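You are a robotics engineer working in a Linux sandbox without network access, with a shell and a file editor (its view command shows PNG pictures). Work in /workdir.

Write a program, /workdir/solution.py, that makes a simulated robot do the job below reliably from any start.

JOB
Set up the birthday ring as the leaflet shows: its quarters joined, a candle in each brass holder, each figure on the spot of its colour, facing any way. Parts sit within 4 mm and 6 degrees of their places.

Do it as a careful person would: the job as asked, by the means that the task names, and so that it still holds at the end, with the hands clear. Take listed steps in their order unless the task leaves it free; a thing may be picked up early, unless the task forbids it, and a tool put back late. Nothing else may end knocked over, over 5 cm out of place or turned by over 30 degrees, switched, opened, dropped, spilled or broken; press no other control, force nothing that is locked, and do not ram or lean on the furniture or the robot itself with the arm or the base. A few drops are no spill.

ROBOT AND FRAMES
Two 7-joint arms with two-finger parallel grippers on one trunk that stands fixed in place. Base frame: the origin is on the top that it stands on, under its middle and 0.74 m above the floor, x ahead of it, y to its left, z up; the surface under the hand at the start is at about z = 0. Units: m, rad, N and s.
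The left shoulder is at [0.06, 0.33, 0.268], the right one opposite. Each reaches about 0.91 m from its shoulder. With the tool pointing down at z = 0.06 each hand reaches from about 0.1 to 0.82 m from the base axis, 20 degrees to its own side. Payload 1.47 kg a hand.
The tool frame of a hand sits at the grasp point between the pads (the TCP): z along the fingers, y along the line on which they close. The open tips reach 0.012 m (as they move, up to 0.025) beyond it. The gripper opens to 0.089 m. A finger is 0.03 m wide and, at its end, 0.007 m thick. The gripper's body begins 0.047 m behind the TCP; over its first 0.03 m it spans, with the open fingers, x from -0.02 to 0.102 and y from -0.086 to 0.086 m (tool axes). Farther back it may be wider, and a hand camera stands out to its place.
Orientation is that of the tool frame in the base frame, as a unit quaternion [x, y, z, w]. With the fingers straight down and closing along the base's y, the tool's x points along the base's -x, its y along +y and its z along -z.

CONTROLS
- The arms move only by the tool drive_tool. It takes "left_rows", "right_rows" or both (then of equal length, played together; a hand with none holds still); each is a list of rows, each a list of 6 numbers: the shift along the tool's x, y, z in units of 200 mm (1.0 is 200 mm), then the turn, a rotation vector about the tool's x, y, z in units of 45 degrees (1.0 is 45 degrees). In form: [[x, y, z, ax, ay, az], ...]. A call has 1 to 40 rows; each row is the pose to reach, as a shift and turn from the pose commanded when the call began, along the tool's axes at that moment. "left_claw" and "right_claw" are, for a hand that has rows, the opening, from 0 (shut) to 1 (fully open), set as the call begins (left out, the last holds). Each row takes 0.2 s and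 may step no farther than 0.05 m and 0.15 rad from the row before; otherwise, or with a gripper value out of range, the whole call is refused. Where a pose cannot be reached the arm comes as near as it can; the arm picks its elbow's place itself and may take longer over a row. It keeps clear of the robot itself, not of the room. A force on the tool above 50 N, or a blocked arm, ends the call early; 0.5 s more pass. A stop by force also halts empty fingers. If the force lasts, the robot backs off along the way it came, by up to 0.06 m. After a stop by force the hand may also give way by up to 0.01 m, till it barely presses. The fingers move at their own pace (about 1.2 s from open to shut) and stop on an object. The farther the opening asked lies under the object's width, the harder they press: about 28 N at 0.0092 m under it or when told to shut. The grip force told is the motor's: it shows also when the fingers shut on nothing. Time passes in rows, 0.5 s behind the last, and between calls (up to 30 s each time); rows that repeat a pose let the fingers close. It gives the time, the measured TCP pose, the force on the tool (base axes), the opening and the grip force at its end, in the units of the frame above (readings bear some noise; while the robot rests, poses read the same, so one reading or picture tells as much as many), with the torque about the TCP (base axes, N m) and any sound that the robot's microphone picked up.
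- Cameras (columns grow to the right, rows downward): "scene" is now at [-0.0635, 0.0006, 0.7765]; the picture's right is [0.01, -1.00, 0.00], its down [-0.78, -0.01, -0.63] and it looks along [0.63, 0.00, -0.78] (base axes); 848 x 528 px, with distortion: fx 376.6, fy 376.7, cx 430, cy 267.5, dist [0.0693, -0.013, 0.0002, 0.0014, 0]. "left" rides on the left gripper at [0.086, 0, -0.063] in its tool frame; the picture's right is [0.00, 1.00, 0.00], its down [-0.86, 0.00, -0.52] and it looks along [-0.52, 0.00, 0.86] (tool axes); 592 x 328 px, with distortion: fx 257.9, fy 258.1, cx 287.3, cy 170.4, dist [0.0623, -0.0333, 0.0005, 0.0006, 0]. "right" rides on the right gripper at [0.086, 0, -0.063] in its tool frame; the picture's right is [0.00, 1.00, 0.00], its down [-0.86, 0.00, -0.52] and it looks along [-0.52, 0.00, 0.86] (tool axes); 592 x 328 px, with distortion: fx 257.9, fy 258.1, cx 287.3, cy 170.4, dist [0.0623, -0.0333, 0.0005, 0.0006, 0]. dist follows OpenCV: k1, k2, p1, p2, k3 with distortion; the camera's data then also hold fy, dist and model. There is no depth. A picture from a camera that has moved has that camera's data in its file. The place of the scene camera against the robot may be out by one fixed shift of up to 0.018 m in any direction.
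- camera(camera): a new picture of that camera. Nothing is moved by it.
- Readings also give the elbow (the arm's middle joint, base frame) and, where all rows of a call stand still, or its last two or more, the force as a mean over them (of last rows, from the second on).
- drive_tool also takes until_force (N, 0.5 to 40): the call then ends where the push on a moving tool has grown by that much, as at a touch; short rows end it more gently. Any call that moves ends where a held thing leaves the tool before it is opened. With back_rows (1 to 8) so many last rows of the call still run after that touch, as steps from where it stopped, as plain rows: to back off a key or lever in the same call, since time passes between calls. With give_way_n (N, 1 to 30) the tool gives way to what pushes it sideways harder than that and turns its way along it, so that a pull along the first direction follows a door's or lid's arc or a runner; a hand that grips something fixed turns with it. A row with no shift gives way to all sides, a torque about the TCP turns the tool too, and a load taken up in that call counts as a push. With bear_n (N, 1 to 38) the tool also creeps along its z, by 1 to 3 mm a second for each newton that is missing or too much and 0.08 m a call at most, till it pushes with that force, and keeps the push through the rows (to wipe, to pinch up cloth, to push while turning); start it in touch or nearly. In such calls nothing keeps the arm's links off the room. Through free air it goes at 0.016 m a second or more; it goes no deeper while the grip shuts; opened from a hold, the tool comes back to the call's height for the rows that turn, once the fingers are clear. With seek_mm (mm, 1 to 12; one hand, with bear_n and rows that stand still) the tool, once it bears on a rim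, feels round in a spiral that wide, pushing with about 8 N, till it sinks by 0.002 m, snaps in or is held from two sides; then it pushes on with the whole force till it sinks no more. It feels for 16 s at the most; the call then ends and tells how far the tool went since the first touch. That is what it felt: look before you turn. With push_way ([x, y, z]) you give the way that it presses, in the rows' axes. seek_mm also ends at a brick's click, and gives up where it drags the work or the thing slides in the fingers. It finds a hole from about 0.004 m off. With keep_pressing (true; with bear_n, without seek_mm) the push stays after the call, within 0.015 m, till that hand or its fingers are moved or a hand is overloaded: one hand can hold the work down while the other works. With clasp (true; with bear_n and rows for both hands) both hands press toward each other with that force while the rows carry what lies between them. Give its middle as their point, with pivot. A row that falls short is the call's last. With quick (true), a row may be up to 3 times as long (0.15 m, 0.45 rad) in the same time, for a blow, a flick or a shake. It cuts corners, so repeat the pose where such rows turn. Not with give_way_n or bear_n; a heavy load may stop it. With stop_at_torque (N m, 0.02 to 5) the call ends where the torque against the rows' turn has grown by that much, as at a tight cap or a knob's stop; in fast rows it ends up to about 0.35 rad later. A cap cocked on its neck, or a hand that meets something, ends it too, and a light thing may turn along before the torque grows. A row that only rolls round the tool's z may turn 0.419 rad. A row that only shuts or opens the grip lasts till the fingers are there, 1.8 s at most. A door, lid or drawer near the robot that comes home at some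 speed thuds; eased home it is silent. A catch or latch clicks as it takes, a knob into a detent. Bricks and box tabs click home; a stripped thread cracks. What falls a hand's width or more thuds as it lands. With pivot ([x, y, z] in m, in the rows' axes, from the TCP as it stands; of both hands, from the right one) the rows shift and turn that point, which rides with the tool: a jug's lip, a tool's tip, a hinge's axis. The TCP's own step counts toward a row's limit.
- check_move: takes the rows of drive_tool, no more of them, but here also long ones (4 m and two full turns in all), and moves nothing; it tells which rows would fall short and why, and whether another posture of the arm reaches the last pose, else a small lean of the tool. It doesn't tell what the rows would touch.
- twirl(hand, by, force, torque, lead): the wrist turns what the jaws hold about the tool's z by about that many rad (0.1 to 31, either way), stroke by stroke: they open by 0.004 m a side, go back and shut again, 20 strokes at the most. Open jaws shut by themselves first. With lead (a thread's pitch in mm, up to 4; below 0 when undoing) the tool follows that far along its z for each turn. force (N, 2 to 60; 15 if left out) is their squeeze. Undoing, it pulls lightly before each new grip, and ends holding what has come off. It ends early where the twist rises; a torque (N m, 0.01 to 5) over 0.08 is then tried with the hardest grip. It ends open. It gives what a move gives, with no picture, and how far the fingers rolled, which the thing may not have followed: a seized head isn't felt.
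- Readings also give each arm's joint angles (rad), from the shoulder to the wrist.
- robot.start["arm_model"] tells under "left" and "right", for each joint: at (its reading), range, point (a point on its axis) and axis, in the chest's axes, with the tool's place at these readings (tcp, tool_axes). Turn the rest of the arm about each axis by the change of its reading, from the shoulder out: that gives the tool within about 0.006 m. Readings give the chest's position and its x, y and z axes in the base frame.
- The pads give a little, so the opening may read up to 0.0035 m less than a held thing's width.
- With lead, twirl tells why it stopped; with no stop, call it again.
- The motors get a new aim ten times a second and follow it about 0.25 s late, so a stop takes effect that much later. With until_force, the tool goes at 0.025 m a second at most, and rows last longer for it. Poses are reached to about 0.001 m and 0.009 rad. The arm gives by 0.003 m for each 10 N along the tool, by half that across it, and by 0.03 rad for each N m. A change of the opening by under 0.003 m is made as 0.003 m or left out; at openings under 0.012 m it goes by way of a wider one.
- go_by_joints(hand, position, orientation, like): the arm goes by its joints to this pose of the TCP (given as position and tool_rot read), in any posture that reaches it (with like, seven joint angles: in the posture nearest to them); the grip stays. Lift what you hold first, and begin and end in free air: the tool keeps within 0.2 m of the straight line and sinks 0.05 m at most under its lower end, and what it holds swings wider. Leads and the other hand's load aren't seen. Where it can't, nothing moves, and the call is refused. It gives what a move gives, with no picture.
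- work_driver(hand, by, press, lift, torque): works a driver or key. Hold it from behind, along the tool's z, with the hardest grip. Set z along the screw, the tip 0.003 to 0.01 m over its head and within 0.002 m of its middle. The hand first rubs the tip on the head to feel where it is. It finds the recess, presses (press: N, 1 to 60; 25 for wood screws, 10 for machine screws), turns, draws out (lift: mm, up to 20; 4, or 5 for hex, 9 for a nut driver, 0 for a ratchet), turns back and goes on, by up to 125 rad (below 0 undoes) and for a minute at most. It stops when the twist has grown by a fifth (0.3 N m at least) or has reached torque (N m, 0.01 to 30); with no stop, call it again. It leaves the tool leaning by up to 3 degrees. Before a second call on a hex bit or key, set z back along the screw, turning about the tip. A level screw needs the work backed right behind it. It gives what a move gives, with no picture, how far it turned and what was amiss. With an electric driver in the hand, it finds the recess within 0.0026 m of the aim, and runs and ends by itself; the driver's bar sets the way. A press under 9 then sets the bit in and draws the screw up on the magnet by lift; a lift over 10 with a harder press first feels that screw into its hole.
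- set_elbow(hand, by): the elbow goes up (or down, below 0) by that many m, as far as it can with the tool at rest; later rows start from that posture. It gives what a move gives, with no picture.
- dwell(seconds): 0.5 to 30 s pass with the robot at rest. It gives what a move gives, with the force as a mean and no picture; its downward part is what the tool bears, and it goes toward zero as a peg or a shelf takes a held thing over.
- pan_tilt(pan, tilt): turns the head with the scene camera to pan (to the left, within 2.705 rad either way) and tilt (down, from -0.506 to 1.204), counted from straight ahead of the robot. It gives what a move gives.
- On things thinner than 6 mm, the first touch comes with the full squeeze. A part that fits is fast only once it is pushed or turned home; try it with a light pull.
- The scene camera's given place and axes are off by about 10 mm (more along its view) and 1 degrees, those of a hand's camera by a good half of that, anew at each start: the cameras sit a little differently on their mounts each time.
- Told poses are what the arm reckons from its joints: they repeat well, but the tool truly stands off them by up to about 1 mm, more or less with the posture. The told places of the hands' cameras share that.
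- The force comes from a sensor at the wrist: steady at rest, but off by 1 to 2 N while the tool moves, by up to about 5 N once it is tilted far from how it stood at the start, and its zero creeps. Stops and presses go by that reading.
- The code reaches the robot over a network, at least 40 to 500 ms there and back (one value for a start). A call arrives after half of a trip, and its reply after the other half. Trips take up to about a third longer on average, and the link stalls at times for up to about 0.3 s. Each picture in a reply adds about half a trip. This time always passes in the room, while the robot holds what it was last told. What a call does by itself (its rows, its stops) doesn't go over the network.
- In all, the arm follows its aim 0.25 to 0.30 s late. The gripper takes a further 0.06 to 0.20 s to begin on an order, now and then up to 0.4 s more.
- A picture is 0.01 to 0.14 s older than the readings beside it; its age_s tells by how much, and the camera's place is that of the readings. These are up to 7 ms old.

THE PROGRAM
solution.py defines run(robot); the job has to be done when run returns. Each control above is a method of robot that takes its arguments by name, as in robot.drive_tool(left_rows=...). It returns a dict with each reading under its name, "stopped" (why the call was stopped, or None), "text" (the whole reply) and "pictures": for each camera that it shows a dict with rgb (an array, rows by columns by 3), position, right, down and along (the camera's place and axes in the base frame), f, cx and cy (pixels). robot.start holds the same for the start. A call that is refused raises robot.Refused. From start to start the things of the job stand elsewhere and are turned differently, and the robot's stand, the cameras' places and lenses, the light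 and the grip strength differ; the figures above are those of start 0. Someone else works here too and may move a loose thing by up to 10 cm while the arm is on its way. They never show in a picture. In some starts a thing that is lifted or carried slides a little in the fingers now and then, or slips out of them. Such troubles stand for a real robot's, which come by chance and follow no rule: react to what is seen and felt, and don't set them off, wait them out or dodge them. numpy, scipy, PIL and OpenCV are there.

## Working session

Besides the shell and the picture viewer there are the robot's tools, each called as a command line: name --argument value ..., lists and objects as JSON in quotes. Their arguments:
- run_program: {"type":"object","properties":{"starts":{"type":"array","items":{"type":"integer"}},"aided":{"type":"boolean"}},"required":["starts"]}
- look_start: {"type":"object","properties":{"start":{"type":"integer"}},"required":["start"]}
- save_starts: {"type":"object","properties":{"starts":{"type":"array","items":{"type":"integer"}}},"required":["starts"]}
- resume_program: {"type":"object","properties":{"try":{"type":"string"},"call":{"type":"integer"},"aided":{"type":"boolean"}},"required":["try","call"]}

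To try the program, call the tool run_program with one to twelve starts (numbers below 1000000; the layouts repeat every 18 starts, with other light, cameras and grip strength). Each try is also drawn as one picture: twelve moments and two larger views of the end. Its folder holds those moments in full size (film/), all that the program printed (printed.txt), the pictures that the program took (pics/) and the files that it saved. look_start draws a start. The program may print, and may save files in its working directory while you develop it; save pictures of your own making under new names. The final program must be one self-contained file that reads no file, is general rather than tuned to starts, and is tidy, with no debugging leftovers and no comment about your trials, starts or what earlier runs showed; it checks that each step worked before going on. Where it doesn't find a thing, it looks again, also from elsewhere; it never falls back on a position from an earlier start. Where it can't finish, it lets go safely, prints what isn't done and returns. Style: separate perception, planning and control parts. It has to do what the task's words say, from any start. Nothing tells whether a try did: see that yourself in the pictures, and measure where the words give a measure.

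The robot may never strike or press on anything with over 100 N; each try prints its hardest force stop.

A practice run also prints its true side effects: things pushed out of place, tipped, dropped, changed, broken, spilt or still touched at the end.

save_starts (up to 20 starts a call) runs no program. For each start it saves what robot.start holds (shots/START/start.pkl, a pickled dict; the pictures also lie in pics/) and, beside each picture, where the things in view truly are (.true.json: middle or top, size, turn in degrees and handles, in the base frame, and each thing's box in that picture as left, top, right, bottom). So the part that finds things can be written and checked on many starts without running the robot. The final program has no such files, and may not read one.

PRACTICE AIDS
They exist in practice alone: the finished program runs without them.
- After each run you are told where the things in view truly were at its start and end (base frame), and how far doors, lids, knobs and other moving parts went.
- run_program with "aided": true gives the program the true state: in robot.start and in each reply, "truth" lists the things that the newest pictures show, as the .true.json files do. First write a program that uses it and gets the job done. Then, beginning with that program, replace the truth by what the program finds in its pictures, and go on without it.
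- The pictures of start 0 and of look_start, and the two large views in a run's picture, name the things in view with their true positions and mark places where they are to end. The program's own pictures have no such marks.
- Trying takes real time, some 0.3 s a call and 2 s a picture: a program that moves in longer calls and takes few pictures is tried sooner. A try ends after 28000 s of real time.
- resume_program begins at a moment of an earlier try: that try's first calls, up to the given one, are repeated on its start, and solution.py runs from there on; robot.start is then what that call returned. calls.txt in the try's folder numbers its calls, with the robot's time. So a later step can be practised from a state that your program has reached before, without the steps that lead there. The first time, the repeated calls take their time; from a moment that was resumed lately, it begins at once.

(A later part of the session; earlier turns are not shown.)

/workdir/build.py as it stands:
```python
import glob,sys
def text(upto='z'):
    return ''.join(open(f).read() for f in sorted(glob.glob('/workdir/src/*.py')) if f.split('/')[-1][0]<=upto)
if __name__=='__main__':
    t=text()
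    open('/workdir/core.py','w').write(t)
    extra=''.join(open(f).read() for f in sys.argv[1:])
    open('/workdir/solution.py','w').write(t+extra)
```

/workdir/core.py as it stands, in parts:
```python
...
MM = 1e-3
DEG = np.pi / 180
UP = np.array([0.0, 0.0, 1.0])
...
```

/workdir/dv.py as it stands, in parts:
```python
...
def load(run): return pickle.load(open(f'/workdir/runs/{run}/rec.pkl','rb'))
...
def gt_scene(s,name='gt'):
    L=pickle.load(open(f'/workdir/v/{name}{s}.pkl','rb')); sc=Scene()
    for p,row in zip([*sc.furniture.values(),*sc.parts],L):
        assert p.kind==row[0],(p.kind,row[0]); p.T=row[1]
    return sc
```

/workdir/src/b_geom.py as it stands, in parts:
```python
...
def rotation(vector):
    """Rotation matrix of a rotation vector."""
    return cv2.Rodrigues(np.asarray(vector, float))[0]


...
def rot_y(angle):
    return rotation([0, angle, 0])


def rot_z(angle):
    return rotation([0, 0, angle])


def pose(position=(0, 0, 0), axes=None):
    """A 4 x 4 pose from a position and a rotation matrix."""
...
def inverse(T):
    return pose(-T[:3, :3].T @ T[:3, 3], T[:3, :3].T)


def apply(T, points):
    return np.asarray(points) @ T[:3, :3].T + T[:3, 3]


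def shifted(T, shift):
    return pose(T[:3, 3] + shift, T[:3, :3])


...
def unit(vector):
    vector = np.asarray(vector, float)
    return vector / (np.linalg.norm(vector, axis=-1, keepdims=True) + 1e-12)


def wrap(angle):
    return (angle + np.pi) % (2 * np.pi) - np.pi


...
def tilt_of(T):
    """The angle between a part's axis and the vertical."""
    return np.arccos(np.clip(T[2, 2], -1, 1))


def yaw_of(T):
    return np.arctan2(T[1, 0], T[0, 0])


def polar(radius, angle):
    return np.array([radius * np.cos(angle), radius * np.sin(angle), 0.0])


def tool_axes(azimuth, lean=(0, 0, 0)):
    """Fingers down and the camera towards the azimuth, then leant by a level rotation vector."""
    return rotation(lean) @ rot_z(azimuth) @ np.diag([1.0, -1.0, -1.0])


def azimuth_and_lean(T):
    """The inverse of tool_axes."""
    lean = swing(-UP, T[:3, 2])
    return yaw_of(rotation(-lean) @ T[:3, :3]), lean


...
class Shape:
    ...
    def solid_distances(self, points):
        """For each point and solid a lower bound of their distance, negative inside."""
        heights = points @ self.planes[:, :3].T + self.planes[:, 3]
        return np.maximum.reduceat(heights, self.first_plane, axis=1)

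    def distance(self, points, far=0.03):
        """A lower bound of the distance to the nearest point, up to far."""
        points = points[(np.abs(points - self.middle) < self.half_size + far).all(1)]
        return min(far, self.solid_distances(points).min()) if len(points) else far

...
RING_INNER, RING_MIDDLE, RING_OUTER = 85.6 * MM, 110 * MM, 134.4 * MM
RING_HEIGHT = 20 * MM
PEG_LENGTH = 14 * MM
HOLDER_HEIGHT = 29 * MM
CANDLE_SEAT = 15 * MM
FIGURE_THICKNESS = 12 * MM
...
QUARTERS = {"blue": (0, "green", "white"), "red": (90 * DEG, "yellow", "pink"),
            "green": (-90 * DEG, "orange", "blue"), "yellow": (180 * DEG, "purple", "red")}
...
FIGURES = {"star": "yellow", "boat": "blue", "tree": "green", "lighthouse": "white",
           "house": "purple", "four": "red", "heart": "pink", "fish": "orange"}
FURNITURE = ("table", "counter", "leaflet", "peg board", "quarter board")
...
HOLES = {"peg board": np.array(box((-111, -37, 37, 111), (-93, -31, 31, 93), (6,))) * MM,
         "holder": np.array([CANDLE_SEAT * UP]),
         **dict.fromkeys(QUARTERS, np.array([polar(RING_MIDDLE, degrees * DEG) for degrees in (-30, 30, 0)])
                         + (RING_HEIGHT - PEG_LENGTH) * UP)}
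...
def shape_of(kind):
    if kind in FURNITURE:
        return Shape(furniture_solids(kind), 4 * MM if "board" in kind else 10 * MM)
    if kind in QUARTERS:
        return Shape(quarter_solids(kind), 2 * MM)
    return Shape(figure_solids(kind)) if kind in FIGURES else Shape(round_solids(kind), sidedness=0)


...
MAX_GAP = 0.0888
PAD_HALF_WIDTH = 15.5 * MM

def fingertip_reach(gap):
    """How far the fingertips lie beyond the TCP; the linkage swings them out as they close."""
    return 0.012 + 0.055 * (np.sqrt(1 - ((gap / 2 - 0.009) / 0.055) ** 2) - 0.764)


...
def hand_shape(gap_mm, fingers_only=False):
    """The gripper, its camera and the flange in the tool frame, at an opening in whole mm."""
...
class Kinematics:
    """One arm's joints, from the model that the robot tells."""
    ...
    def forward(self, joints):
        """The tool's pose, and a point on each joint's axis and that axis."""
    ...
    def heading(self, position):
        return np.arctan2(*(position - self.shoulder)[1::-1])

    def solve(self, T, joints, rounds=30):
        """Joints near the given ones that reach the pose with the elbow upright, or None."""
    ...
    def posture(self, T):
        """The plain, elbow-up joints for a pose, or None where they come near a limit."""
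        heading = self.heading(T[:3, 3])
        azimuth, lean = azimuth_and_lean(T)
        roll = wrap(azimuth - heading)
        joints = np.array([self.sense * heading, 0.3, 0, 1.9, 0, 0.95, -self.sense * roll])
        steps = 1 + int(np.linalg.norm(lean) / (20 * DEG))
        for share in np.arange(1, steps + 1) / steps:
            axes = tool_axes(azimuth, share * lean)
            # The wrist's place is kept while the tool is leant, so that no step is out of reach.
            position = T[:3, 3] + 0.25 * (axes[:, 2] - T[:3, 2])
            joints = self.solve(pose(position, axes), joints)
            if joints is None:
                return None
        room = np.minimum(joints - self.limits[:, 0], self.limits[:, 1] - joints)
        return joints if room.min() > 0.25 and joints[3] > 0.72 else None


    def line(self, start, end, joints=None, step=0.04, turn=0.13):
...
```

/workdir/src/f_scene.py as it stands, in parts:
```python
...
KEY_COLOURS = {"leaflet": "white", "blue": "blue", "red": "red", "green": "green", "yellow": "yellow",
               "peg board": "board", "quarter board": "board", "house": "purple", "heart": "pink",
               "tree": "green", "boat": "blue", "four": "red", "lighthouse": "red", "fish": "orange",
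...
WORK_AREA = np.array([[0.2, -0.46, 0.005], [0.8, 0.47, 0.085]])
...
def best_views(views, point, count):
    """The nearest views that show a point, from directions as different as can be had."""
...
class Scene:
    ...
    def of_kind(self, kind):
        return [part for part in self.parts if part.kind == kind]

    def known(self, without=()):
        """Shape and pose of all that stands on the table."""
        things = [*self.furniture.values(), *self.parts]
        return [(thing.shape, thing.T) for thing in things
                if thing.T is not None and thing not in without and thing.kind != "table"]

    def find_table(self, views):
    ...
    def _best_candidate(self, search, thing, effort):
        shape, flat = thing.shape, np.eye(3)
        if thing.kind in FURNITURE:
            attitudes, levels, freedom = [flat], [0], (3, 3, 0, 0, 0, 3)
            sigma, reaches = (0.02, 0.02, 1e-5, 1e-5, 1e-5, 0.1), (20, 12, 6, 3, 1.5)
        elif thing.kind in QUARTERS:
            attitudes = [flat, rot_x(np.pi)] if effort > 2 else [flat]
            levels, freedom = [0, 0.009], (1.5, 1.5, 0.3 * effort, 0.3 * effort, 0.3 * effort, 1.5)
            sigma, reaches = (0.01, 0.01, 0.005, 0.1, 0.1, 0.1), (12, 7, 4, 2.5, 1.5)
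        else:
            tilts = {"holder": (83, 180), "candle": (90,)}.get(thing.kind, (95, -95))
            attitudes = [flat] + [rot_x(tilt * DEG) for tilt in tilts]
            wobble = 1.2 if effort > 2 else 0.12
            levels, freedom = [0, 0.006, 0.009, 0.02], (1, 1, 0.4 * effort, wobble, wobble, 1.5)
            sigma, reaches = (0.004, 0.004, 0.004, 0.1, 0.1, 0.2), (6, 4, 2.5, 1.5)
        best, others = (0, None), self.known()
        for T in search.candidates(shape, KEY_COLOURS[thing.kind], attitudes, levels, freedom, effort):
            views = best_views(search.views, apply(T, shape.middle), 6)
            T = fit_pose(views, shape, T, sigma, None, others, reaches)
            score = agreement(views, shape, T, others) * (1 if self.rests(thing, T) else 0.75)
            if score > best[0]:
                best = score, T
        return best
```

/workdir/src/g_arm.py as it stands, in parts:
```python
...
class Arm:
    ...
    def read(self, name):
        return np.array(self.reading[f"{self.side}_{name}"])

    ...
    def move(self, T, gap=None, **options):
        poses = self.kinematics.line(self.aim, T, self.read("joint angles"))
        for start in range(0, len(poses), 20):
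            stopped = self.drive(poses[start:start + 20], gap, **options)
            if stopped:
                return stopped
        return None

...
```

View /workdir/v/a.png

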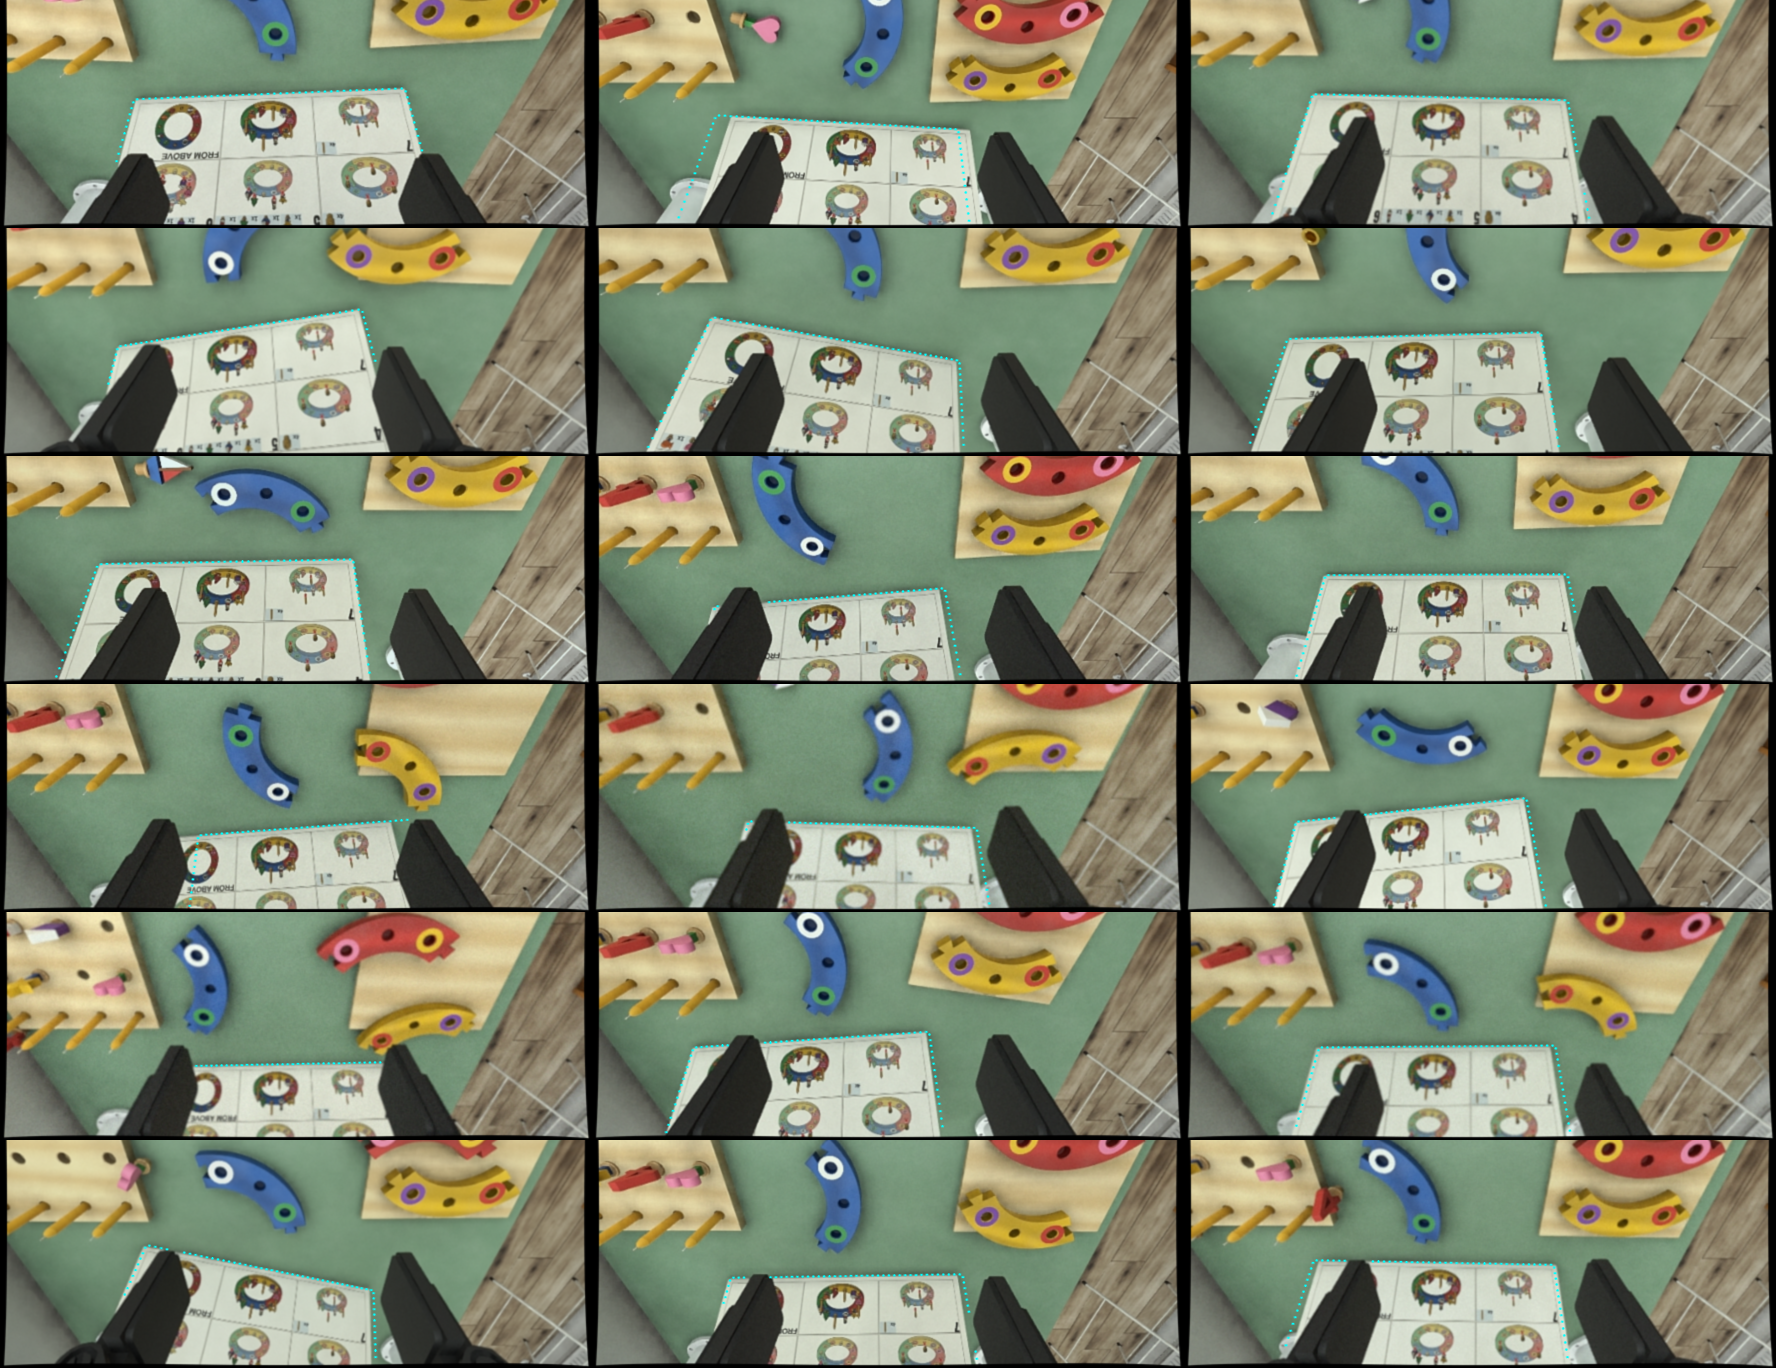

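```bash
cd /workdir; git init -q 2>/dev/null; printf 'runs\nshots\nv\npics\nstart0\n__pycache__\n*.pkl\n' > .gitignore; git mv src/g_arm.py src/k_arm.py 2>/dev/null || mv src/g_arm.py src/k_arm.py
python - <<'E'
s=open('src/f_scene.py').read()
s=s.replace('''            views = best_views(search.views, apply(T, shape.middle), 6)
''','''            views = best_views(search.views, T[:3, 3] if thing.kind in FURNITURE else apply(T, shape.middle), 6)
''')
s=s.replace('''    def known(self, without=()):
        """Shape and pose of all that stands on the table."""
        things = [*self.furniture.values(), *self.parts]
        return [(thing.shape, thing.T) for thing in things
                if thing.T is not None and thing not in without and thing.kind != "table"]
''','''    def things(self, without=()):
        """All that is known to stand on the table or beside it."""
        return [thing for thing in (*self.furniture.values(), *self.parts)
                if thing.T is not None and thing not in without and thing.kind != "table"]

    def known(self, without=()):
        return [(thing.shape, thing.T) for thing in self.things(without)]
''')
open('src/f_scene.py','w').write(s)
s=open('src/b_geom.py').read()
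s=s.replace('''        room = np.minimum(joints - self.limits[:, 0], self.limits[:, 1] - joints)
        return joints if room.min() > 0.25 and joints[3] > 0.72 else None

''','''        return joints if self.at_ease(joints, 0.25) else None

    def at_ease(self, joints, margin):
        """Whether all joints keep this far from their limits and the elbow from being stretched."""
        room = np.minimum(joints - self.limits[:, 0], self.limits[:, 1] - joints)
        return room.min() > margin and joints[3] > 0.4 + margin

    def links(self, joints):
        """Points along the middle of the forearm and the wrist."""
        tool, points, _ = self.forward(joints)
        flange = apply(tool, (0, 0, -0.21))
        return np.concatenate([np.linspace(points[3], points[5], 8), np.linspace(points[5], flange, 3)])
''')
open('src/b_geom.py','w').write(s)
E
cat > src/g_grasp.py <<'E'


# =============================================================================
# Planning: grasps
# =============================================================================

FINGER_PLAY = 5 * MM


@dataclass(eq=False)
class Grasp:
    """The tool's pose in a part's frame, the width between the pads and how poor a hold it is."""
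    T: np.ndarray
    width: float
    cost: float = 0

    @property
    def opening(self):
        return self.width + 2 * FINGER_PLAY

    @property
    def hand(self):
        return hand_shape(round(self.opening / MM))


def pinches_of(kind):
    """Ways to pinch a part: the point, the line of closing, the greatest width and a cost."""
    x, y, _ = np.eye(3)
    if kind in QUARTERS:
        return [(polar(RING_MIDDLE, degrees * DEG) + 10 * MM * UP, polar(1, degrees * DEG), 0.053,
                 abs(degrees) / 15) for degrees in (0, -10, 10, -20, 20)]
    if kind == "holder":
        return [(22.5 * MM * UP, y, 0.023, 0)]
    if kind == "candle":
        return [(height * MM * UP, y, 0.014, cost) for height, cost in ((55, 0), (72, 0.5), (38, 0.5))]
    corners = shape_of(kind).corners
    widest = corners[np.abs(corners[:, 0]) > np.abs(corners[:, 0]).max() - 0.7 * MM, 2].mean()
    return [(44 * MM * UP, y, FIGURE_THICKNESS + 2 * MM, 0), (max(widest, 27 * MM) * UP, x, 0.05, 1.5)]


@lru_cache(maxsize=None)
def grasps_of(kind):
    """All grasps of a kind of part, and their poses as one array."""
    shape, grasps = shape_of(kind), []
    pitches = range(-30, 31, 10) if kind in QUARTERS else range(-150, 151, 10)
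    depths = {6: 0, 3.5: 0.6} if kind in (*QUARTERS, "holder") else {13: 0, 7: 0.3, 3.5: 0.8}
    for (point, line, most, cost), pitch, depth, aside in itertools.product(
            pinches_of(kind), pitches, depths, (0, -10, 10)):
        ahead = rotation(line * pitch * DEG) @ -UP
        axes = np.c_[np.cross(line, ahead), line, ahead]
        local = (shape.probes - point) @ axes + np.array([aside, 0, -depth]) * MM
        between = local[(np.abs(local[:, 0]) < PAD_HALF_WIDTH) & (np.abs(local[:, 2] + 0.0195) < 0.0195), 1]
        if len(between) == 0 or np.ptp(between) > most or (aside and kind in QUARTERS):
            continue
        width, middle = np.ptp(between), (between.min() + between.max()) / 2
        origin = point + axes @ (-aside * MM, middle, depth * MM - fingertip_reach(width))
        for flip in (0, np.pi) if shape.sidedness else (0,):
            grasp = Grasp(pose(origin, axes @ rot_z(flip)), width, cost + depths[depth] + 0.06 * abs(aside))
            if grasp.hand.distance(apply(inverse(grasp.T), shape.probes)) > 2 * MM:
                grasps += [Grasp(pose(axes=rot_z(spin * DEG)) @ grasp.T, width, grasp.cost)
                           for spin in range(0, 1 if shape.sidedness else 360, 15)]
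    return grasps, np.array([grasp.T for grasp in grasps])


def levelled(part):
    """The part's pose; a round one is spun about its axis until its y is level."""
    if part.shape.sidedness:
        return part.T
    return part.T @ pose(axes=rot_z(np.arctan2(part.T[2, 1], part.T[2, 0])))


def lean_costs(tools):
    """What it costs to hold the tool in each of these poses; infinite where it leans too far."""
    lean = np.arccos(np.clip(-tools[:, 2, 2], -1, 1)) / (30 * DEG)
    return np.where((lean < 2.2) & (np.abs(tools[:, 2, 1]) < 0.35), 0.4 * lean + 0.4 * lean ** 2, np.inf)
E
cat > src/h_space.py <<'E'


# =============================================================================
# Planning: free space
# =============================================================================

LEAST_GAP = 1.5 * MM
LINK_RADIUS = 0.058
BLOCKER_COST = 8


class Surroundings:
    """Distances from a moving shape to the things of a scene."""

    def __init__(self, scene, without=()):
        self.table = scene.furniture["table"]
        things = scene.things(without)
        self.fixed = [(thing, inverse(thing.T)) for thing in things if thing.kind in FURNITURE]
        self.parts = [thing for thing in things if thing.kind not in FURNITURE]
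        self.points = [apply(part.T, part.shape.probes) for part in self.parts]
        self.middles = np.array([part.middle for part in self.parts]).reshape(-1, 3)
        self.radii = np.array([part.shape.radius for part in self.parts])

    def measure(self, shape, T, gaps, far=0.02, only_loose=False):
        """Lowers each thing's entry in gaps to its distance from the shape."""
        local, found = inverse(T), {}
        near = shape.solid_distances(apply(local, self.middles)).min(1) < self.radii + far
        for index in np.flatnonzero(near):
            if not (only_loose and self.parts[index].placed):
                found[self.parts[index]] = shape.distance(apply(local, self.points[index]), far)
        if not only_loose:
            points = apply(T, shape.probes)
            found[self.table] = points[:, 2].min()
            for thing, own in self.fixed:
                found[thing] = thing.shape.distance(apply(own, points), far)
        for thing, gap in found.items():
            gaps[thing] = min(gap, gaps.get(thing, far))
        return gaps

    def measure_links(self, points, gaps):
        for thing, own in self.fixed:
            gap = thing.shape.distance(apply(own, points), 0.1) - LINK_RADIUS - 0.01
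            gaps[thing] = min(gap, gaps.get(thing, gap))
        return gaps


def crowding(gaps, wish):
    """The cost of coming nearer to things than wished, and the loose parts that would be hit."""
    cost, blockers = 0, []
    for thing, gap in gaps.items():
        if gap >= LEAST_GAP:
            cost += (0.3 if thing.kind == "table" else 2) * max(0, 1 - gap / wish) ** 2
        elif thing.kind in FURNITURE or thing.placed:
            return np.inf, []
        else:
            cost += BLOCKER_COST * (1.5 if thing.kind == "candle" else 1)
            blockers.append(thing)
    return cost, blockers


@dataclass
class Access:
    """Tool poses from where a part is taken or released out into the open, and their cost."""
    way: list
    cost: float
    blockers: list


def find_access(around, kinematics, tool, grasp, shape, budget=np.inf):
    """The cheapest way into a tool pose and out again, with the part or without; None if too dear."""
    def measure(T, gaps, lifted):
        around.measure(grasp.hand, T, gaps)
        if lifted:
            near = around.measure(shape, T @ inverse(grasp.T), {})
            gaps.update({thing: min(gap + 3 * MM, gaps.get(thing, 1)) for thing, gap in near.items()})
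        return crowding(gaps, 8 * MM)[0] < budget

    first, gaps = [shifted(tool, rise * UP) for rise in (0, 0.012, 0.024)], {}
    if not measure(tool, gaps, False):
        return None
    joints = kinematics.posture(tool)
    if joints is None:
        return None
    around.measure_links(kinematics.links(joints), gaps)
    if not (measure(first[1], gaps, False) and measure(first[2], gaps, True)):
        return None
    home = polar(-0.3, kinematics.heading(tool[:3, 3]))
    best = None
    for extra, direction in ((0, UP), (0.1, unit(UP - tool[:3, 2])), (0.2, unit(UP + home)), (0.2, -tool[:3, 2])):
        if best and best.cost <= crowding(gaps, 8 * MM)[0] + extra:
            break
        way, along = first + [shifted(first[-1], direction * 0.018 * k) for k in (1, 2, 3, 4)], dict(gaps)
        top = kinematics.solve(way[-1], joints)
        if top is not None and kinematics.at_ease(top, 0.2) and all(measure(T, along, True) for T in way[3:]):
            cost, blockers = crowding(around.measure_links(kinematics.links(top), along), 8 * MM)
            if cost + extra < (best.cost if best else budget):
                best = Access(way, cost + extra, blockers)
    return best


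def find_route(around, kinematics, joints, start, end, carried):
    """Tool poses from start to end that keep clear of the scene; None if there are none.

    carried lists the shapes that move along, each with its pose in the tool frame.
    """
    def at_height(T, height):
        return shifted(T, max(0, height - T[2, 3]) * UP)

    def follow(corners):
        poses, gaps, bent = [], {}, joints
        for first, last in zip([start] + corners, corners + [end]):
            for T in kinematics.line(first, last, bent):
                bent = kinematics.solve(T, bent)
                if bent is None or not (kinematics.at_ease(bent, 0.1) or len(poses) < 4):
                    return np.inf, None
                around.measure_links(kinematics.links(bent), gaps)
                for shape, local in carried:
                    around.measure(shape, T @ local, gaps)
                poses.append(T)
        cost, blockers = crowding(gaps, 18 * MM)
        return np.inf if blockers else cost, poses

    middle = (start[:3, 3] + end[:3, 3]) / 2
    hub = np.r_[0.54, np.clip(middle[1], -0.25, 0.22), 0.22]
    detours = [[at_height(start, height), at_height(end, height)] for height in (0, 0.15, 0.18, 0.21, 0.25)]
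    for roll in (0, -90, 90):
        turning = pose(hub, tool_axes(kinematics.heading(hub) + roll * DEG))
        detours += [[at_height(start, 0.18), turning, at_height(end, 0.18)],
                    [pose(hub, start[:3, :3]), turning, pose(hub, end[:3, :3])]]
    best = np.inf, None
    for index, corners in enumerate(detours):
        if best[0] <= 0.15 * (index + 1):
            break
        cost, poses = follow(corners)
        best = min(best, (cost + 0.15 * index, poses), key=lambda pair: pair[0])
    return best[1]


class Floor:
    """A map of the level places on the table and on the quarters' board, and of the room round them."""
    CELL = 4 * MM

    def __init__(self, scene, without=()):
        self.corner = WORK_AREA[0, :2] - 0.02
        size = np.int32((WORK_AREA[1, :2] + 0.02 - self.corner) / self.CELL)
        self.level = np.full(size, -1, np.float32)
        levels = {"table": 0, "quarter board": 9 * MM}
        for thing in sorted([scene.furniture["table"], *scene.things(without)],
                            key=lambda thing: levels.get(thing.kind, 1)):
            for corners in thing.shape.solid_corners:
                cells = (apply(thing.T, corners)[:, 1::-1] - self.corner[::-1]) / self.CELL
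                cv2.fillConvexPoly(self.level, cv2.convexHull(np.int32(cells)), levels.get(thing.kind, -1))
        self.level[[0, -1]] = self.level[:, [0, -1]] = -1
        self.room = sum(ndimage.distance_transform_edt(self.level == np.float32(level))
                        for level in levels.values()) * self.CELL

    def cells(self, points):
        index = np.clip(np.int32((points[..., :2] - self.corner) / self.CELL), 0, np.array(self.level.shape) - 1)
        return index[..., 0], index[..., 1]

    def spots(self, shape, attitude, yaws):
        """Resting poses of a shape all over the level places, and the room round each."""
        places = np.argwhere(self.room[::5, ::5] > 0.02) * 5 * self.CELL + self.corner
        turns = np.array([rot_z(yaw) @ attitude for yaw in yaws])
        outline = shape.probes[::1 + len(shape.probes) // 60] - shape.middle
        room = self.room[self.cells(places[:, None, None] + (outline @ turns.transpose(0, 2, 1))[..., :2])]
        poses = np.tile(np.eye(4), (len(places), len(turns), 1, 1))
        poses[..., :3, :3] = turns
        poses[..., :2, 3] = places[:, None] - (turns @ shape.middle)[:, :2]
        poses[..., 2, 3] = self.level[self.cells(places)][:, None] - (shape.corners @ attitude[2]).min()
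        return poses.reshape(-1, 4, 4), room.min(2).ravel()
E
cat > src/i_plan.py <<'E'


# =============================================================================
# Planning: where the parts go and how they get there
# =============================================================================

SPINS = np.array([pose(axes=rot_z(degrees * DEG)) for degrees in range(0, 360, 15)])
REGRASP_COST = 2.5


@dataclass(eq=False)
class Seat:
    """A place for a part: its pose, in its hosts' frames if it has any, and how deep it sinks in."""
    fits: list
    depth: float = 0
    final: bool = False
    cost: float = 0

    @property
    def hosts(self):
        return [host for host, _ in self.fits if host]

    @property
    def T(self):
        poses = [host.T @ local if host else local for host, local in self.fits]
        if len(poses) == 1:
            return pose(poses[0][:3, 3], rot_z(yaw_of(poses[0]))) if self.final else poses[0]
        own, wanted = self._joints(poses)
        axes = rot_z(np.arctan2(*np.subtract(*wanted)[1::-1]) - np.arctan2(*np.subtract(*own)[1::-1]))
        return pose(wanted.mean(0) - axes @ own.mean(0), axes)

    def _joints(self, poses):
        """A quarter's joints with its hosts: in its own frame, and where the hosts want them."""
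        own = np.array([polar(RING_MIDDLE, -yaw_of(local) / 2) for _, local in self.fits])
        return own, np.array([apply(T, joint) for T, joint in zip(poses, own)])

    def misfit(self, part):
        """How far a part is off this seat: sideways, upwards and by its turn."""
        own, wanted = np.zeros((1, 3)), self.T[None, :3, 3]
        turn = tilt_of(part.T)
        if part.kind in QUARTERS:
            if self.hosts:
                own, wanted = self._joints([host.T @ local for host, local in self.fits])
            turn = max(turn, abs(wrap(yaw_of(part.T) - yaw_of(self.T))))
        off = apply(part.T, own) - wanted
        return np.linalg.norm(off[:, :2], axis=1).max(), off[:, 2].max(), turn


def seats_for(scene, part, site):
    """The places in the ring that are ready to take a part."""
    placed = [other for other in scene.parts if other.placed and other is not part]
    if part.kind in QUARTERS:
        turns = [(host, wrap(QUARTERS[part.kind][0] - QUARTERS[host.kind][0]))
                 for host in placed if host.kind in QUARTERS]
        fits = [(host, pose(axes=rot_z(turn))) for host, turn in turns if abs(turn) < 2]
        if fits:
            return [Seat(fits, RING_HEIGHT, True)]
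        return [Seat([(None, site)], 0, True)] if part.kind == "blue" else []
    if part.kind == "candle":
        seats = [Seat([(host, pose(HOLES["holder"][0]))], HOLDER_HEIGHT - CANDLE_SEAT, True)
                 for host in placed if host.kind == "holder"]
    else:
        seats = [Seat([(host, pose(hole))], PEG_LENGTH, True) for host in placed if host.kind in QUARTERS
                 for hole, spot in zip(HOLES[host.kind], (*QUARTERS[host.kind][1:], None))
                 if spot == FIGURES.get(part.kind)]
    return [seat for seat in seats if not any(
        other.kind == part.kind and np.linalg.norm(other.T[:3, 3] - seat.T[:3, 3]) < 0.02 for other in placed)]


@dataclass
class Move:
    """A planned pick and place."""
    part: Part
    arm: "Arm"
    grasp: Grasp
    pick: Access
    seat: Seat
    release: Access
    cost: float

    @property
    def blockers(self):
        return self.pick.blockers + self.release.blockers


class Planner:
    """Chooses the ring's site and, for each part, the arm, the grasp and the next place."""

    def __init__(self, scene, arms):
        self.scene, self.arms, self.site = scene, arms, None

    def choose_site(self):
        """Sets the ring's pose: clear of the furniture, in reach of both arms, with little to move."""
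        scene = self.scene
        floor = Floor(scene, scene.parts)
        cells = np.argwhere((floor.room > RING_OUTER - 0.02) & (floor.level == 0))
        places = np.c_[(cells + 0.5) * floor.CELL + floor.corner, np.zeros(len(cells))]
        rim = np.array([polar(RING_OUTER, degrees * DEG) + 5 * MM * UP for degrees in range(0, 360, 5)])
        costs = np.zeros(len(places))
        for name, wish in (("peg board", 0.02), ("quarter board", 0.015), ("leaflet", 0.05)):
            thing = scene.furniture[name]
            if thing.T is not None:
                gaps = np.array([thing.shape.distance(apply(inverse(thing.T), rim + place), wish) for place in places])
                costs += 3 * (1 - gaps / wish) ** 2 + 30 * (gaps < 2 * MM)
        for arm in self.arms:
            reach = np.linalg.norm((places - arm.kinematics.shoulder)[:, :2], axis=1) + RING_MIDDLE
            costs += (np.maximum(reach - 0.64, 0) / 0.04) ** 2
        chosen = []
        for index in np.argsort(costs):
            if len(chosen) < 10 and all(np.linalg.norm(places[index] - places[k]) > 0.011 for k in chosen):
                chosen.append(index)
        sites = [(costs[index] + self._site_cost(shifted(spin, places[index])), shifted(spin, places[index]))
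                 for index in chosen for spin in SPINS]
        self.site = min(sites, key=lambda pair: pair[0])[1] if sites else None

    def _site_cost(self, site):
        cost, gone, in_way = 0, [], set()
        for kind, (turn, *_) in QUARTERS.items():
            gone += self.scene.of_kind(kind)
            around, T = Surroundings(self.scene, gone), site @ pose(axes=rot_z(turn))
            grasp = min(grasps_of(kind)[0], key=lambda grasp: grasp.cost + grasp.T[2, 2])
            gaps = around.measure(shape_of(kind), T, {}, only_loose=True)
            around.measure(hand_shape(round(grasp.opening / MM), True), T @ grasp.T, gaps)
            in_way |= {thing for thing, gap in gaps.items() if gap < 3 * MM and thing.kind not in FURNITURE}
            cost += min(3, crowding({thing: gap for thing, gap in gaps.items() if thing not in in_way}, 8 * MM)[0])
        return cost + sum(3 if thing.kind in QUARTERS else 1.5 * thing.upright for thing in in_way)

    def best_move(self, part, seats, budget=np.inf):
        """The cheapest way to take a part to one of the seats in one grasp; None if there is none."""
        part.T = levelled(part)
        around, (grasps, local) = Surroundings(self.scene, [part]), grasps_of(part.kind)
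        tools, best = part.T @ local, None
        if not seats:
            return None
        at_end = lean_costs(seats[0].T @ local)
        base = np.array([grasp.cost for grasp in grasps]) + lean_costs(tools)
        base[tools[:, 2, 3] + 0.023 * tools[:, 2, 2] - 0.0135 * np.abs(tools[:, 2, 0]) < 1 * MM] = np.inf
        costs = np.array([base + arm_costs(arm, tools) for arm in self.arms])
        floor, crowded = min(seat.cost for seat in seats), {}
        for flat in np.argsort(costs + at_end, axis=None):
            which, index = np.unravel_index(flat, costs.shape)
            arm, grasp, spent = self.arms[which], grasps[index], costs[which, index]
            left = (best.cost - 0.6 if best else budget) - spent
            if not at_end[index] + floor < left:
                break
            pick = find_access(around, arm.kinematics, tools[index], grasp, part.shape, left - at_end[index] - floor)
            found = pick and self.best_release(around, arm, part, grasp, seats, left - pick.cost, crowded)
            if found:
                seat, release, cost = found
                best = Move(part, arm, grasp, pick, seat, release, spent + pick.cost + cost)
        return best

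    def best_release(self, around, arm, part, grasp, seats, budget=np.inf, crowded=None):
        """The cheapest seat for a held part: the seat, the way to it and their cost; or None."""
        crowded = {} if crowded is None else crowded
        spins = SPINS if part.kind not in QUARTERS and tilt_of(seats[0].T) < 0.1 else SPINS[:1]
        tools = np.concatenate([seat.T @ spins @ grasp.T for seat in seats])
        costs = np.repeat([seat.cost for seat in seats], len(spins)) + lean_costs(tools) + arm_costs(arm, tools)
        best = None
        for index in np.argsort(costs)[:120]:
            seat = seats[index // len(spins)]
            left = (best[2] - 0.3 if best else budget) - costs[index]
            if not left > 0:
                break
            if seat not in crowded:
                crowded[seat] = crowding(around.measure(part.shape, seat.T, {}, only_loose=True), 4 * MM)
            extra, blockers = crowded[seat]
            release = find_access(around, arm.kinematics, tools[index], grasp, part.shape, left - extra)
            if release:
                release.blockers += blockers
                extra += hiding_cost(around, tools[index], seat)
                if release.cost + extra < left:
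                    best = seat, release, costs[index] + release.cost + extra
        return best

    def resting_seats(self, part, attitude, yaws, keep_off=(), count=10):
        """Roomy level spots for a part in an attitude, off the ring's site and off the given points."""
        poses, room = Floor(self.scene, [part]).spots(part.shape, attitude, yaws)
        middles = poses[:, :3, :3] @ part.shape.middle + poses[:, :3, 3]
        wish = 0.025 if part.kind in QUARTERS else 0.05
        costs = 2 * np.maximum(0, 1 - room / wish) ** 2 + np.where(room < 8 * MM, np.inf, 0)
        costs += np.linalg.norm(middles - part.middle, axis=1) * 2
        left_reach, right_reach = (np.linalg.norm((middles - arm.kinematics.shoulder)[:, :2], axis=1)
                                   for arm in self.arms)
        costs += (np.maximum(np.minimum(left_reach, right_reach) - 0.62, 0) / 0.06) ** 2
        if tilt_of(pose(axes=attitude)) < 0.1:
            outline = part.shape.probes[::1 + len(part.shape.probes) // 60]
            points = (outline @ poses[:, :3, :3].transpose(0, 2, 1) + poses[:, None, :3, 3])[..., :2]
            for point, radius, weight in [(self.site[:3, 3], RING_OUTER + 0.02, 4), *keep_off]:
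                costs += weight * (np.linalg.norm(points - point[:2], axis=2).min(1) < radius)
        chosen = []
        for index in np.argsort(costs)[:3000]:
            apart = np.linalg.norm(middles[chosen] - middles[index], axis=1) > 0.035
            if np.isfinite(costs[index]) and len(chosen) < count and (
                    apart | (np.abs(poses[chosen, :3, :3] - poses[index, :3, :3]).max((1, 2)) > 0.3)).all():
                chosen.append(index)
        return [Seat([(None, poses[index])], cost=costs[index]) for index in chosen]

    def set_aside(self, part, keep_off=()):
        """The next move on a part's way to stand upright at a free spot, or None."""
        if part.kind in QUARTERS:
            yaws = yaw_of(part.T) + np.arange(12) * 30 * DEG
            return self.best_move(part, self.resting_seats(part, np.eye(3), yaws, keep_off, 30))
        best = self.best_move(part, self.resting_seats(part, np.eye(3), [0], keep_off), 9 + 20 * part.upright)
        if part.upright or (best and best.cost < 7):
            return best
        return self.turn_first(part, keep_off, best.cost if best else np.inf) or best

    def turn_first(self, part, keep_off, budget):
        """A move that lays a part down where and how it can best be stood up next."""
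        if tilt_of(part.T) > 130 * DEG or not part.shape.sidedness:
            attitude = rot_y(-90 * DEG)
        else:
            attitude = rot_z(-np.arctan2(part.T[1, 2], part.T[0, 2]) + np.pi) @ part.T[:3, :3]
        origin, scored = part.T, []
        for yaw in np.arange(8) * 45 * DEG:
            for seat in self.resting_seats(part, attitude, [yaw], count=2):
                part.T = seat.T
                after = self.best_move(part, self.resting_seats(part, np.eye(3), [0], keep_off, 6),
                                       min([9] + [other.cost + 1 for other in scored]))
                part.T = origin
                if after:
                    scored.append(Seat(seat.fits, cost=after.cost + seat.cost / 3))
        return self.best_move(part, scored, budget + 1)

    def next_move(self, part):
        """The next move on a part's way into the ring: there at once, or to a better place first."""
        direct = self.best_move(part, seats_for(self.scene, part, self.site))
        if direct and (direct.cost < 6 or part.upright):
            return direct
        aside = self.set_aside(part)
        return direct if direct and not (aside and aside.cost + REGRASP_COST < direct.cost) else aside


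def arm_costs(arm, tools):
    """Small costs for rolling the wrist far and for changing arms; infinite where it can't reach."""
    away = tools[:, :3, 3] - arm.kinematics.shoulder
    wrist = np.linalg.norm(away - 0.25 * tools[:, :3, 2], axis=1)
    azimuth = np.arctan2(tools[:, 0, 1], -tools[:, 1, 1])
    roll = np.abs(wrap(azimuth - np.arctan2(away[:, 1], away[:, 0])))
    return np.where(wrist < 0.73, 0.12 * roll + 0.4 * arm.parked + np.maximum(wrist - 0.66, 0) * 15, np.inf)


def hiding_cost(around, tool, seat):
    """A cost if another part would stand between the hand's camera and the mouth of a seat."""
    mouth = seat.T[:3, 3] + seat.depth * UP
    sight = np.linspace(mouth, apply(shifted(tool, 0.03 * UP), CAMERA_PLACE), 30)[3:]
    return 0.7 * any(part.kind not in QUARTERS and part not in seat.hosts
                     and part.shape.distance(apply(inverse(part.T), sight)) < 4 * MM for part in around.parts)
E
sed -i 's/^PAD_HALF_WIDTH = 15.5 \* MM/PAD_HALF_WIDTH = 15.5 * MM\nCAMERA_PLACE = np.array([0.086, 0, -0.063])/' src/b_geom.py
cat > t_plan.py <<'E'
from dv import *
class FakeArm:
    def __init__(s,side,st):
        s.side=side; s.kinematics=Kinematics(st['arm_model'][side],st['chest position']); s.parked=True
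        s.aim=pose((0.44,0.40,0.32) if side=='left' else (0.5,-0.42,0.3),tool_axes(0))
def desc(m):
    def d(T): az,le=azimuth_and_lean(T); return f'{T[:3,3].round(3)} az{az/DEG:.0f} lean{np.linalg.norm(le)/DEG:.0f}'
    return f'{m.part.kind:10s} {m.arm.side[0]} c{m.cost:.1f} (g{m.grasp.cost:.1f} p{m.pick.cost:.1f} r{m.release.cost:.1f}) w{m.grasp.width*1000:.0f} {d(m.pick.way[0])} -> {d(m.release.way[0])} {"FINAL" if m.seat.final else "tilt%.0f"%(tilt_of(m.seat.T)/DEG)} {[b.kind for b in m.blockers] or ""}'
STEPS=[('blue',),('red','green'),('yellow',),('holder',),('star','boat','tree','lighthouse'),('house','four','heart','fish'),('candle',)]
def simulate(s,verbose=False):
    st=pickle.load(open(f'shots/{s}/start.pkl','rb')); sc=gt_scene(s); arms=[FakeArm(h,st) for h in('left','right')]
    P=Planner(sc,arms); t0=time.time(); P.choose_site(); print('== start',s,'site',P.site[:2,3],round(yaw_of(P.site)/DEG),f'{time.time()-t0:.1f}s')
    n=0
    def do(m,t):
        nonlocal n
        depth=0
        while m and m.blockers and depth<3:
            print('   blocked:',desc(m)); b=m.blockers[0]
            m=P.set_aside(b,[(m.pick.way[0][:3,3],0.12,6),(m.release.way[0][:3,3],0.08,6)]); depth+=1
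        if m is None: print('   NO MOVE'); return False
        a=m.arm; n+=1; ar=Surroundings(sc); r1=find_route(ar,a.kinematics,a.kinematics.posture(a.aim),a.aim,m.pick.way[-1],[(m.grasp.hand,np.eye(4))])
        j=a.kinematics.solve(m.pick.way[-1],a.kinematics.posture(m.pick.way[0]))
        r2=find_route(Surroundings(sc,[m.part]),a.kinematics,j,m.pick.way[-1],m.release.way[-1],[(m.grasp.hand,np.eye(4)),(m.part.shape,inverse(m.grasp.T))])
        if verbose or m.cost>3.5 or not m.seat.final or not r1 or not r2 or time.time()-t>6: print('  ',desc(m),r1 and len(r1),r2 and len(r2),f'{time.time()-t:.1f}s')
        m.part.T=m.release.way[0]@inverse(m.grasp.T); m.part.placed=m.seat.final
        for b in arms: b.parked=b is not a
        a.aim=m.release.way[-1] if a.kinematics.posture(m.release.way[-1]) is not None else a.aim
        return True
    for p in sc.parts:
        for _ in range(4):
            t=time.time()
            if p.upright or not do(P.set_aside(p),t): break
    for step in STEPS:
        for _ in range(14):
            todo=[p for p in sc.parts if p.kind in step and not p.placed]
            if not todo: break
            t=time.time(); ms=[]
            for p in todo:
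                m=P.next_move(p)
                if m: ms.append(m)
                if m and m.cost<3.5: break
            if not ms or not do(min(ms,key=lambda m:m.cost),t): print('   STUCK',[p.kind for p in todo]); break
    print('   moves',n,'placed',sum(p.placed for p in sc.parts),f'{time.time()-t0:.0f}s',flush=True)
    return sc
if __name__=='__main__':
    for s in map(int,[a for a in sys.argv[1:] if a!='v']): simulate(s,'v' in sys.argv)
E
python build.py; export OMP_NUM_THREADS=1 OPENBLAS_NUM_THREADS=1; time python t_plan.py 0 v
```

```text
== start 0 site [0.502 0.002] 30 1.4s
   blue       r c1.1 (g0.0 p0.0 r0.0) w50 [ 0.497 -0.011  0.027] az42 lean0 -> [0.597 0.057 0.027] az120 lean0 FINAL  14 13 0.0s
   red        r c0.5 (g0.0 p0.2 r0.1) w50 [ 0.567 -0.272  0.036] az94 lean0 -> [0.447 0.097 0.027] az30 lean0 FINAL  11 12 0.0s
   green      r c0.4 (g0.0 p0.1 r0.1) w50 [ 0.664 -0.265  0.036] az-86 lean0 -> [ 0.557 -0.093  0.027] az30 lean0 FINAL  18 18 0.1s
   yellow     r c0.6 (g0.0 p0.2 r0.1) w50 [ 0.47  -0.278  0.036] az94 lean0 -> [ 0.407 -0.053  0.027] az120 lean0 FINAL  11 8 0.0s
   holder     l c2.5 (g0.0 p1.3 r0.2) w20 [0.713 0.277 0.042] az-88 lean0 -> [ 0.557 -0.093  0.047] az-45 lean0 FINAL  14 13 0.4s
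   holder     l c0.6 (g0.0 p0.4 r0.2) w20 [0.685 0.417 0.042] az10 lean1 -> [0.447 0.097 0.047] az-45 lean0 FINAL  16 12 0.0s
   holder     l c1.3 (g0.0 p0.9 r0.3) w20 [0.656 0.177 0.047] az-10 lean0 -> [0.597 0.057 0.047] az15 lean0 FINAL  8 6 1.2s
   holder     l c4.0 (g0.6 p1.4 r0.2) w20 [0.543 0.415 0.044] az-47 lean31 -> [ 0.408 -0.053  0.05 ] az-15 lean30 FINAL  15 14 1.1s
   star       l c0.2 (g0.0 p0.0 r0.0) w12 [0.513 0.306 0.062] az-92 lean0 -> [0.502 0.112 0.062] az-30 lean0 FINAL  17 11 0.3s
   boat       l c0.2 (g0.0 p0.0 r0.0) w12 [0.71  0.228 0.057] az-97 lean0 -> [ 0.597 -0.053  0.062] az-30 lean0 FINAL  12 12 0.3s
   tree       l c0.2 (g0.0 p0.0 r0.0) w12 [0.589 0.365 0.062] az-92 lean0 -> [0.612 0.002 0.062] az-30 lean0 FINAL  13 12 0.3s
   blocked: lighthouse l c15.9 (g0.0 p13.4 r0.1) w12 [0.47  0.411 0.054] az30 lean40 -> [0.55  0.101 0.059] az-30 lean40 FINAL ['candle']
   candle     l c0.2 (g0.0 p0.0 r0.0) w12 [0.441 0.37  0.072] az9 lean0 -> [0.36  0.34  0.067] az-0 lean0 tilt0  13 5 1.2s
   lighthouse l c3.9 (g0.0 p1.4 r0.1) w12 [0.47  0.411 0.054] az30 lean40 -> [0.55  0.101 0.059] az-30 lean40 FINAL  12 17 0.2s
   house      l c0.2 (g0.0 p0.0 r0.0) w12 [0.585 0.241 0.062] az-92 lean1 -> [0.392 0.002 0.062] az-45 lean0 FINAL  16 10 0.3s
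   four       l c0.2 (g0.0 p0.0 r0.0) w12 [0.511 0.245 0.061] az-92 lean1 -> [ 0.447 -0.093  0.062] az-45 lean0 FINAL  9 11 0.3s
   heart      l c0.2 (g0.0 p0.0 r0.0) w12 [0.508 0.182 0.062] az-92 lean1 -> [0.407 0.057 0.062] az-45 lean0 FINAL  10 9 0.3s
   fish       l c0.2 (g0.0 p0.0 r0.0) w12 [0.515 0.368 0.062] az-92 lean0 -> [ 0.502 -0.108  0.062] az-45 lean0 FINAL  11 14 0.3s
   candle     l c0.0 (g0.0 p0.0 r0.0) w12 [0.434 0.184 0.071] az-20 lean0 -> [0.447 0.097 0.088] az-30 lean0 FINAL  10 5 0.0s
   candle     l c0.0 (g0.0 p0.0 r0.0) w12 [0.437 0.246 0.071] az-11 lean0 -> [ 0.407 -0.053  0.088] az-45 lean0 FINAL  6 10 0.0s
   candle     l c0.0 (g0.0 p0.0 r0.0) w12 [0.439 0.308 0.071] az-10 lean0 -> [0.597 0.057 0.088] az-30 lean0 FINAL  12 10 0.0s
   candle     l c0.0 (g0.0 p0.0 r0.0) w12 [0.36  0.34  0.067] az-0 lean0 -> [ 0.557 -0.093  0.088] az-45 lean0 FINAL  12 14 0.0s
   moves 21 placed 20 8s
real	0m8.210s
user	0m8.040s
sys	0m0.102s
```

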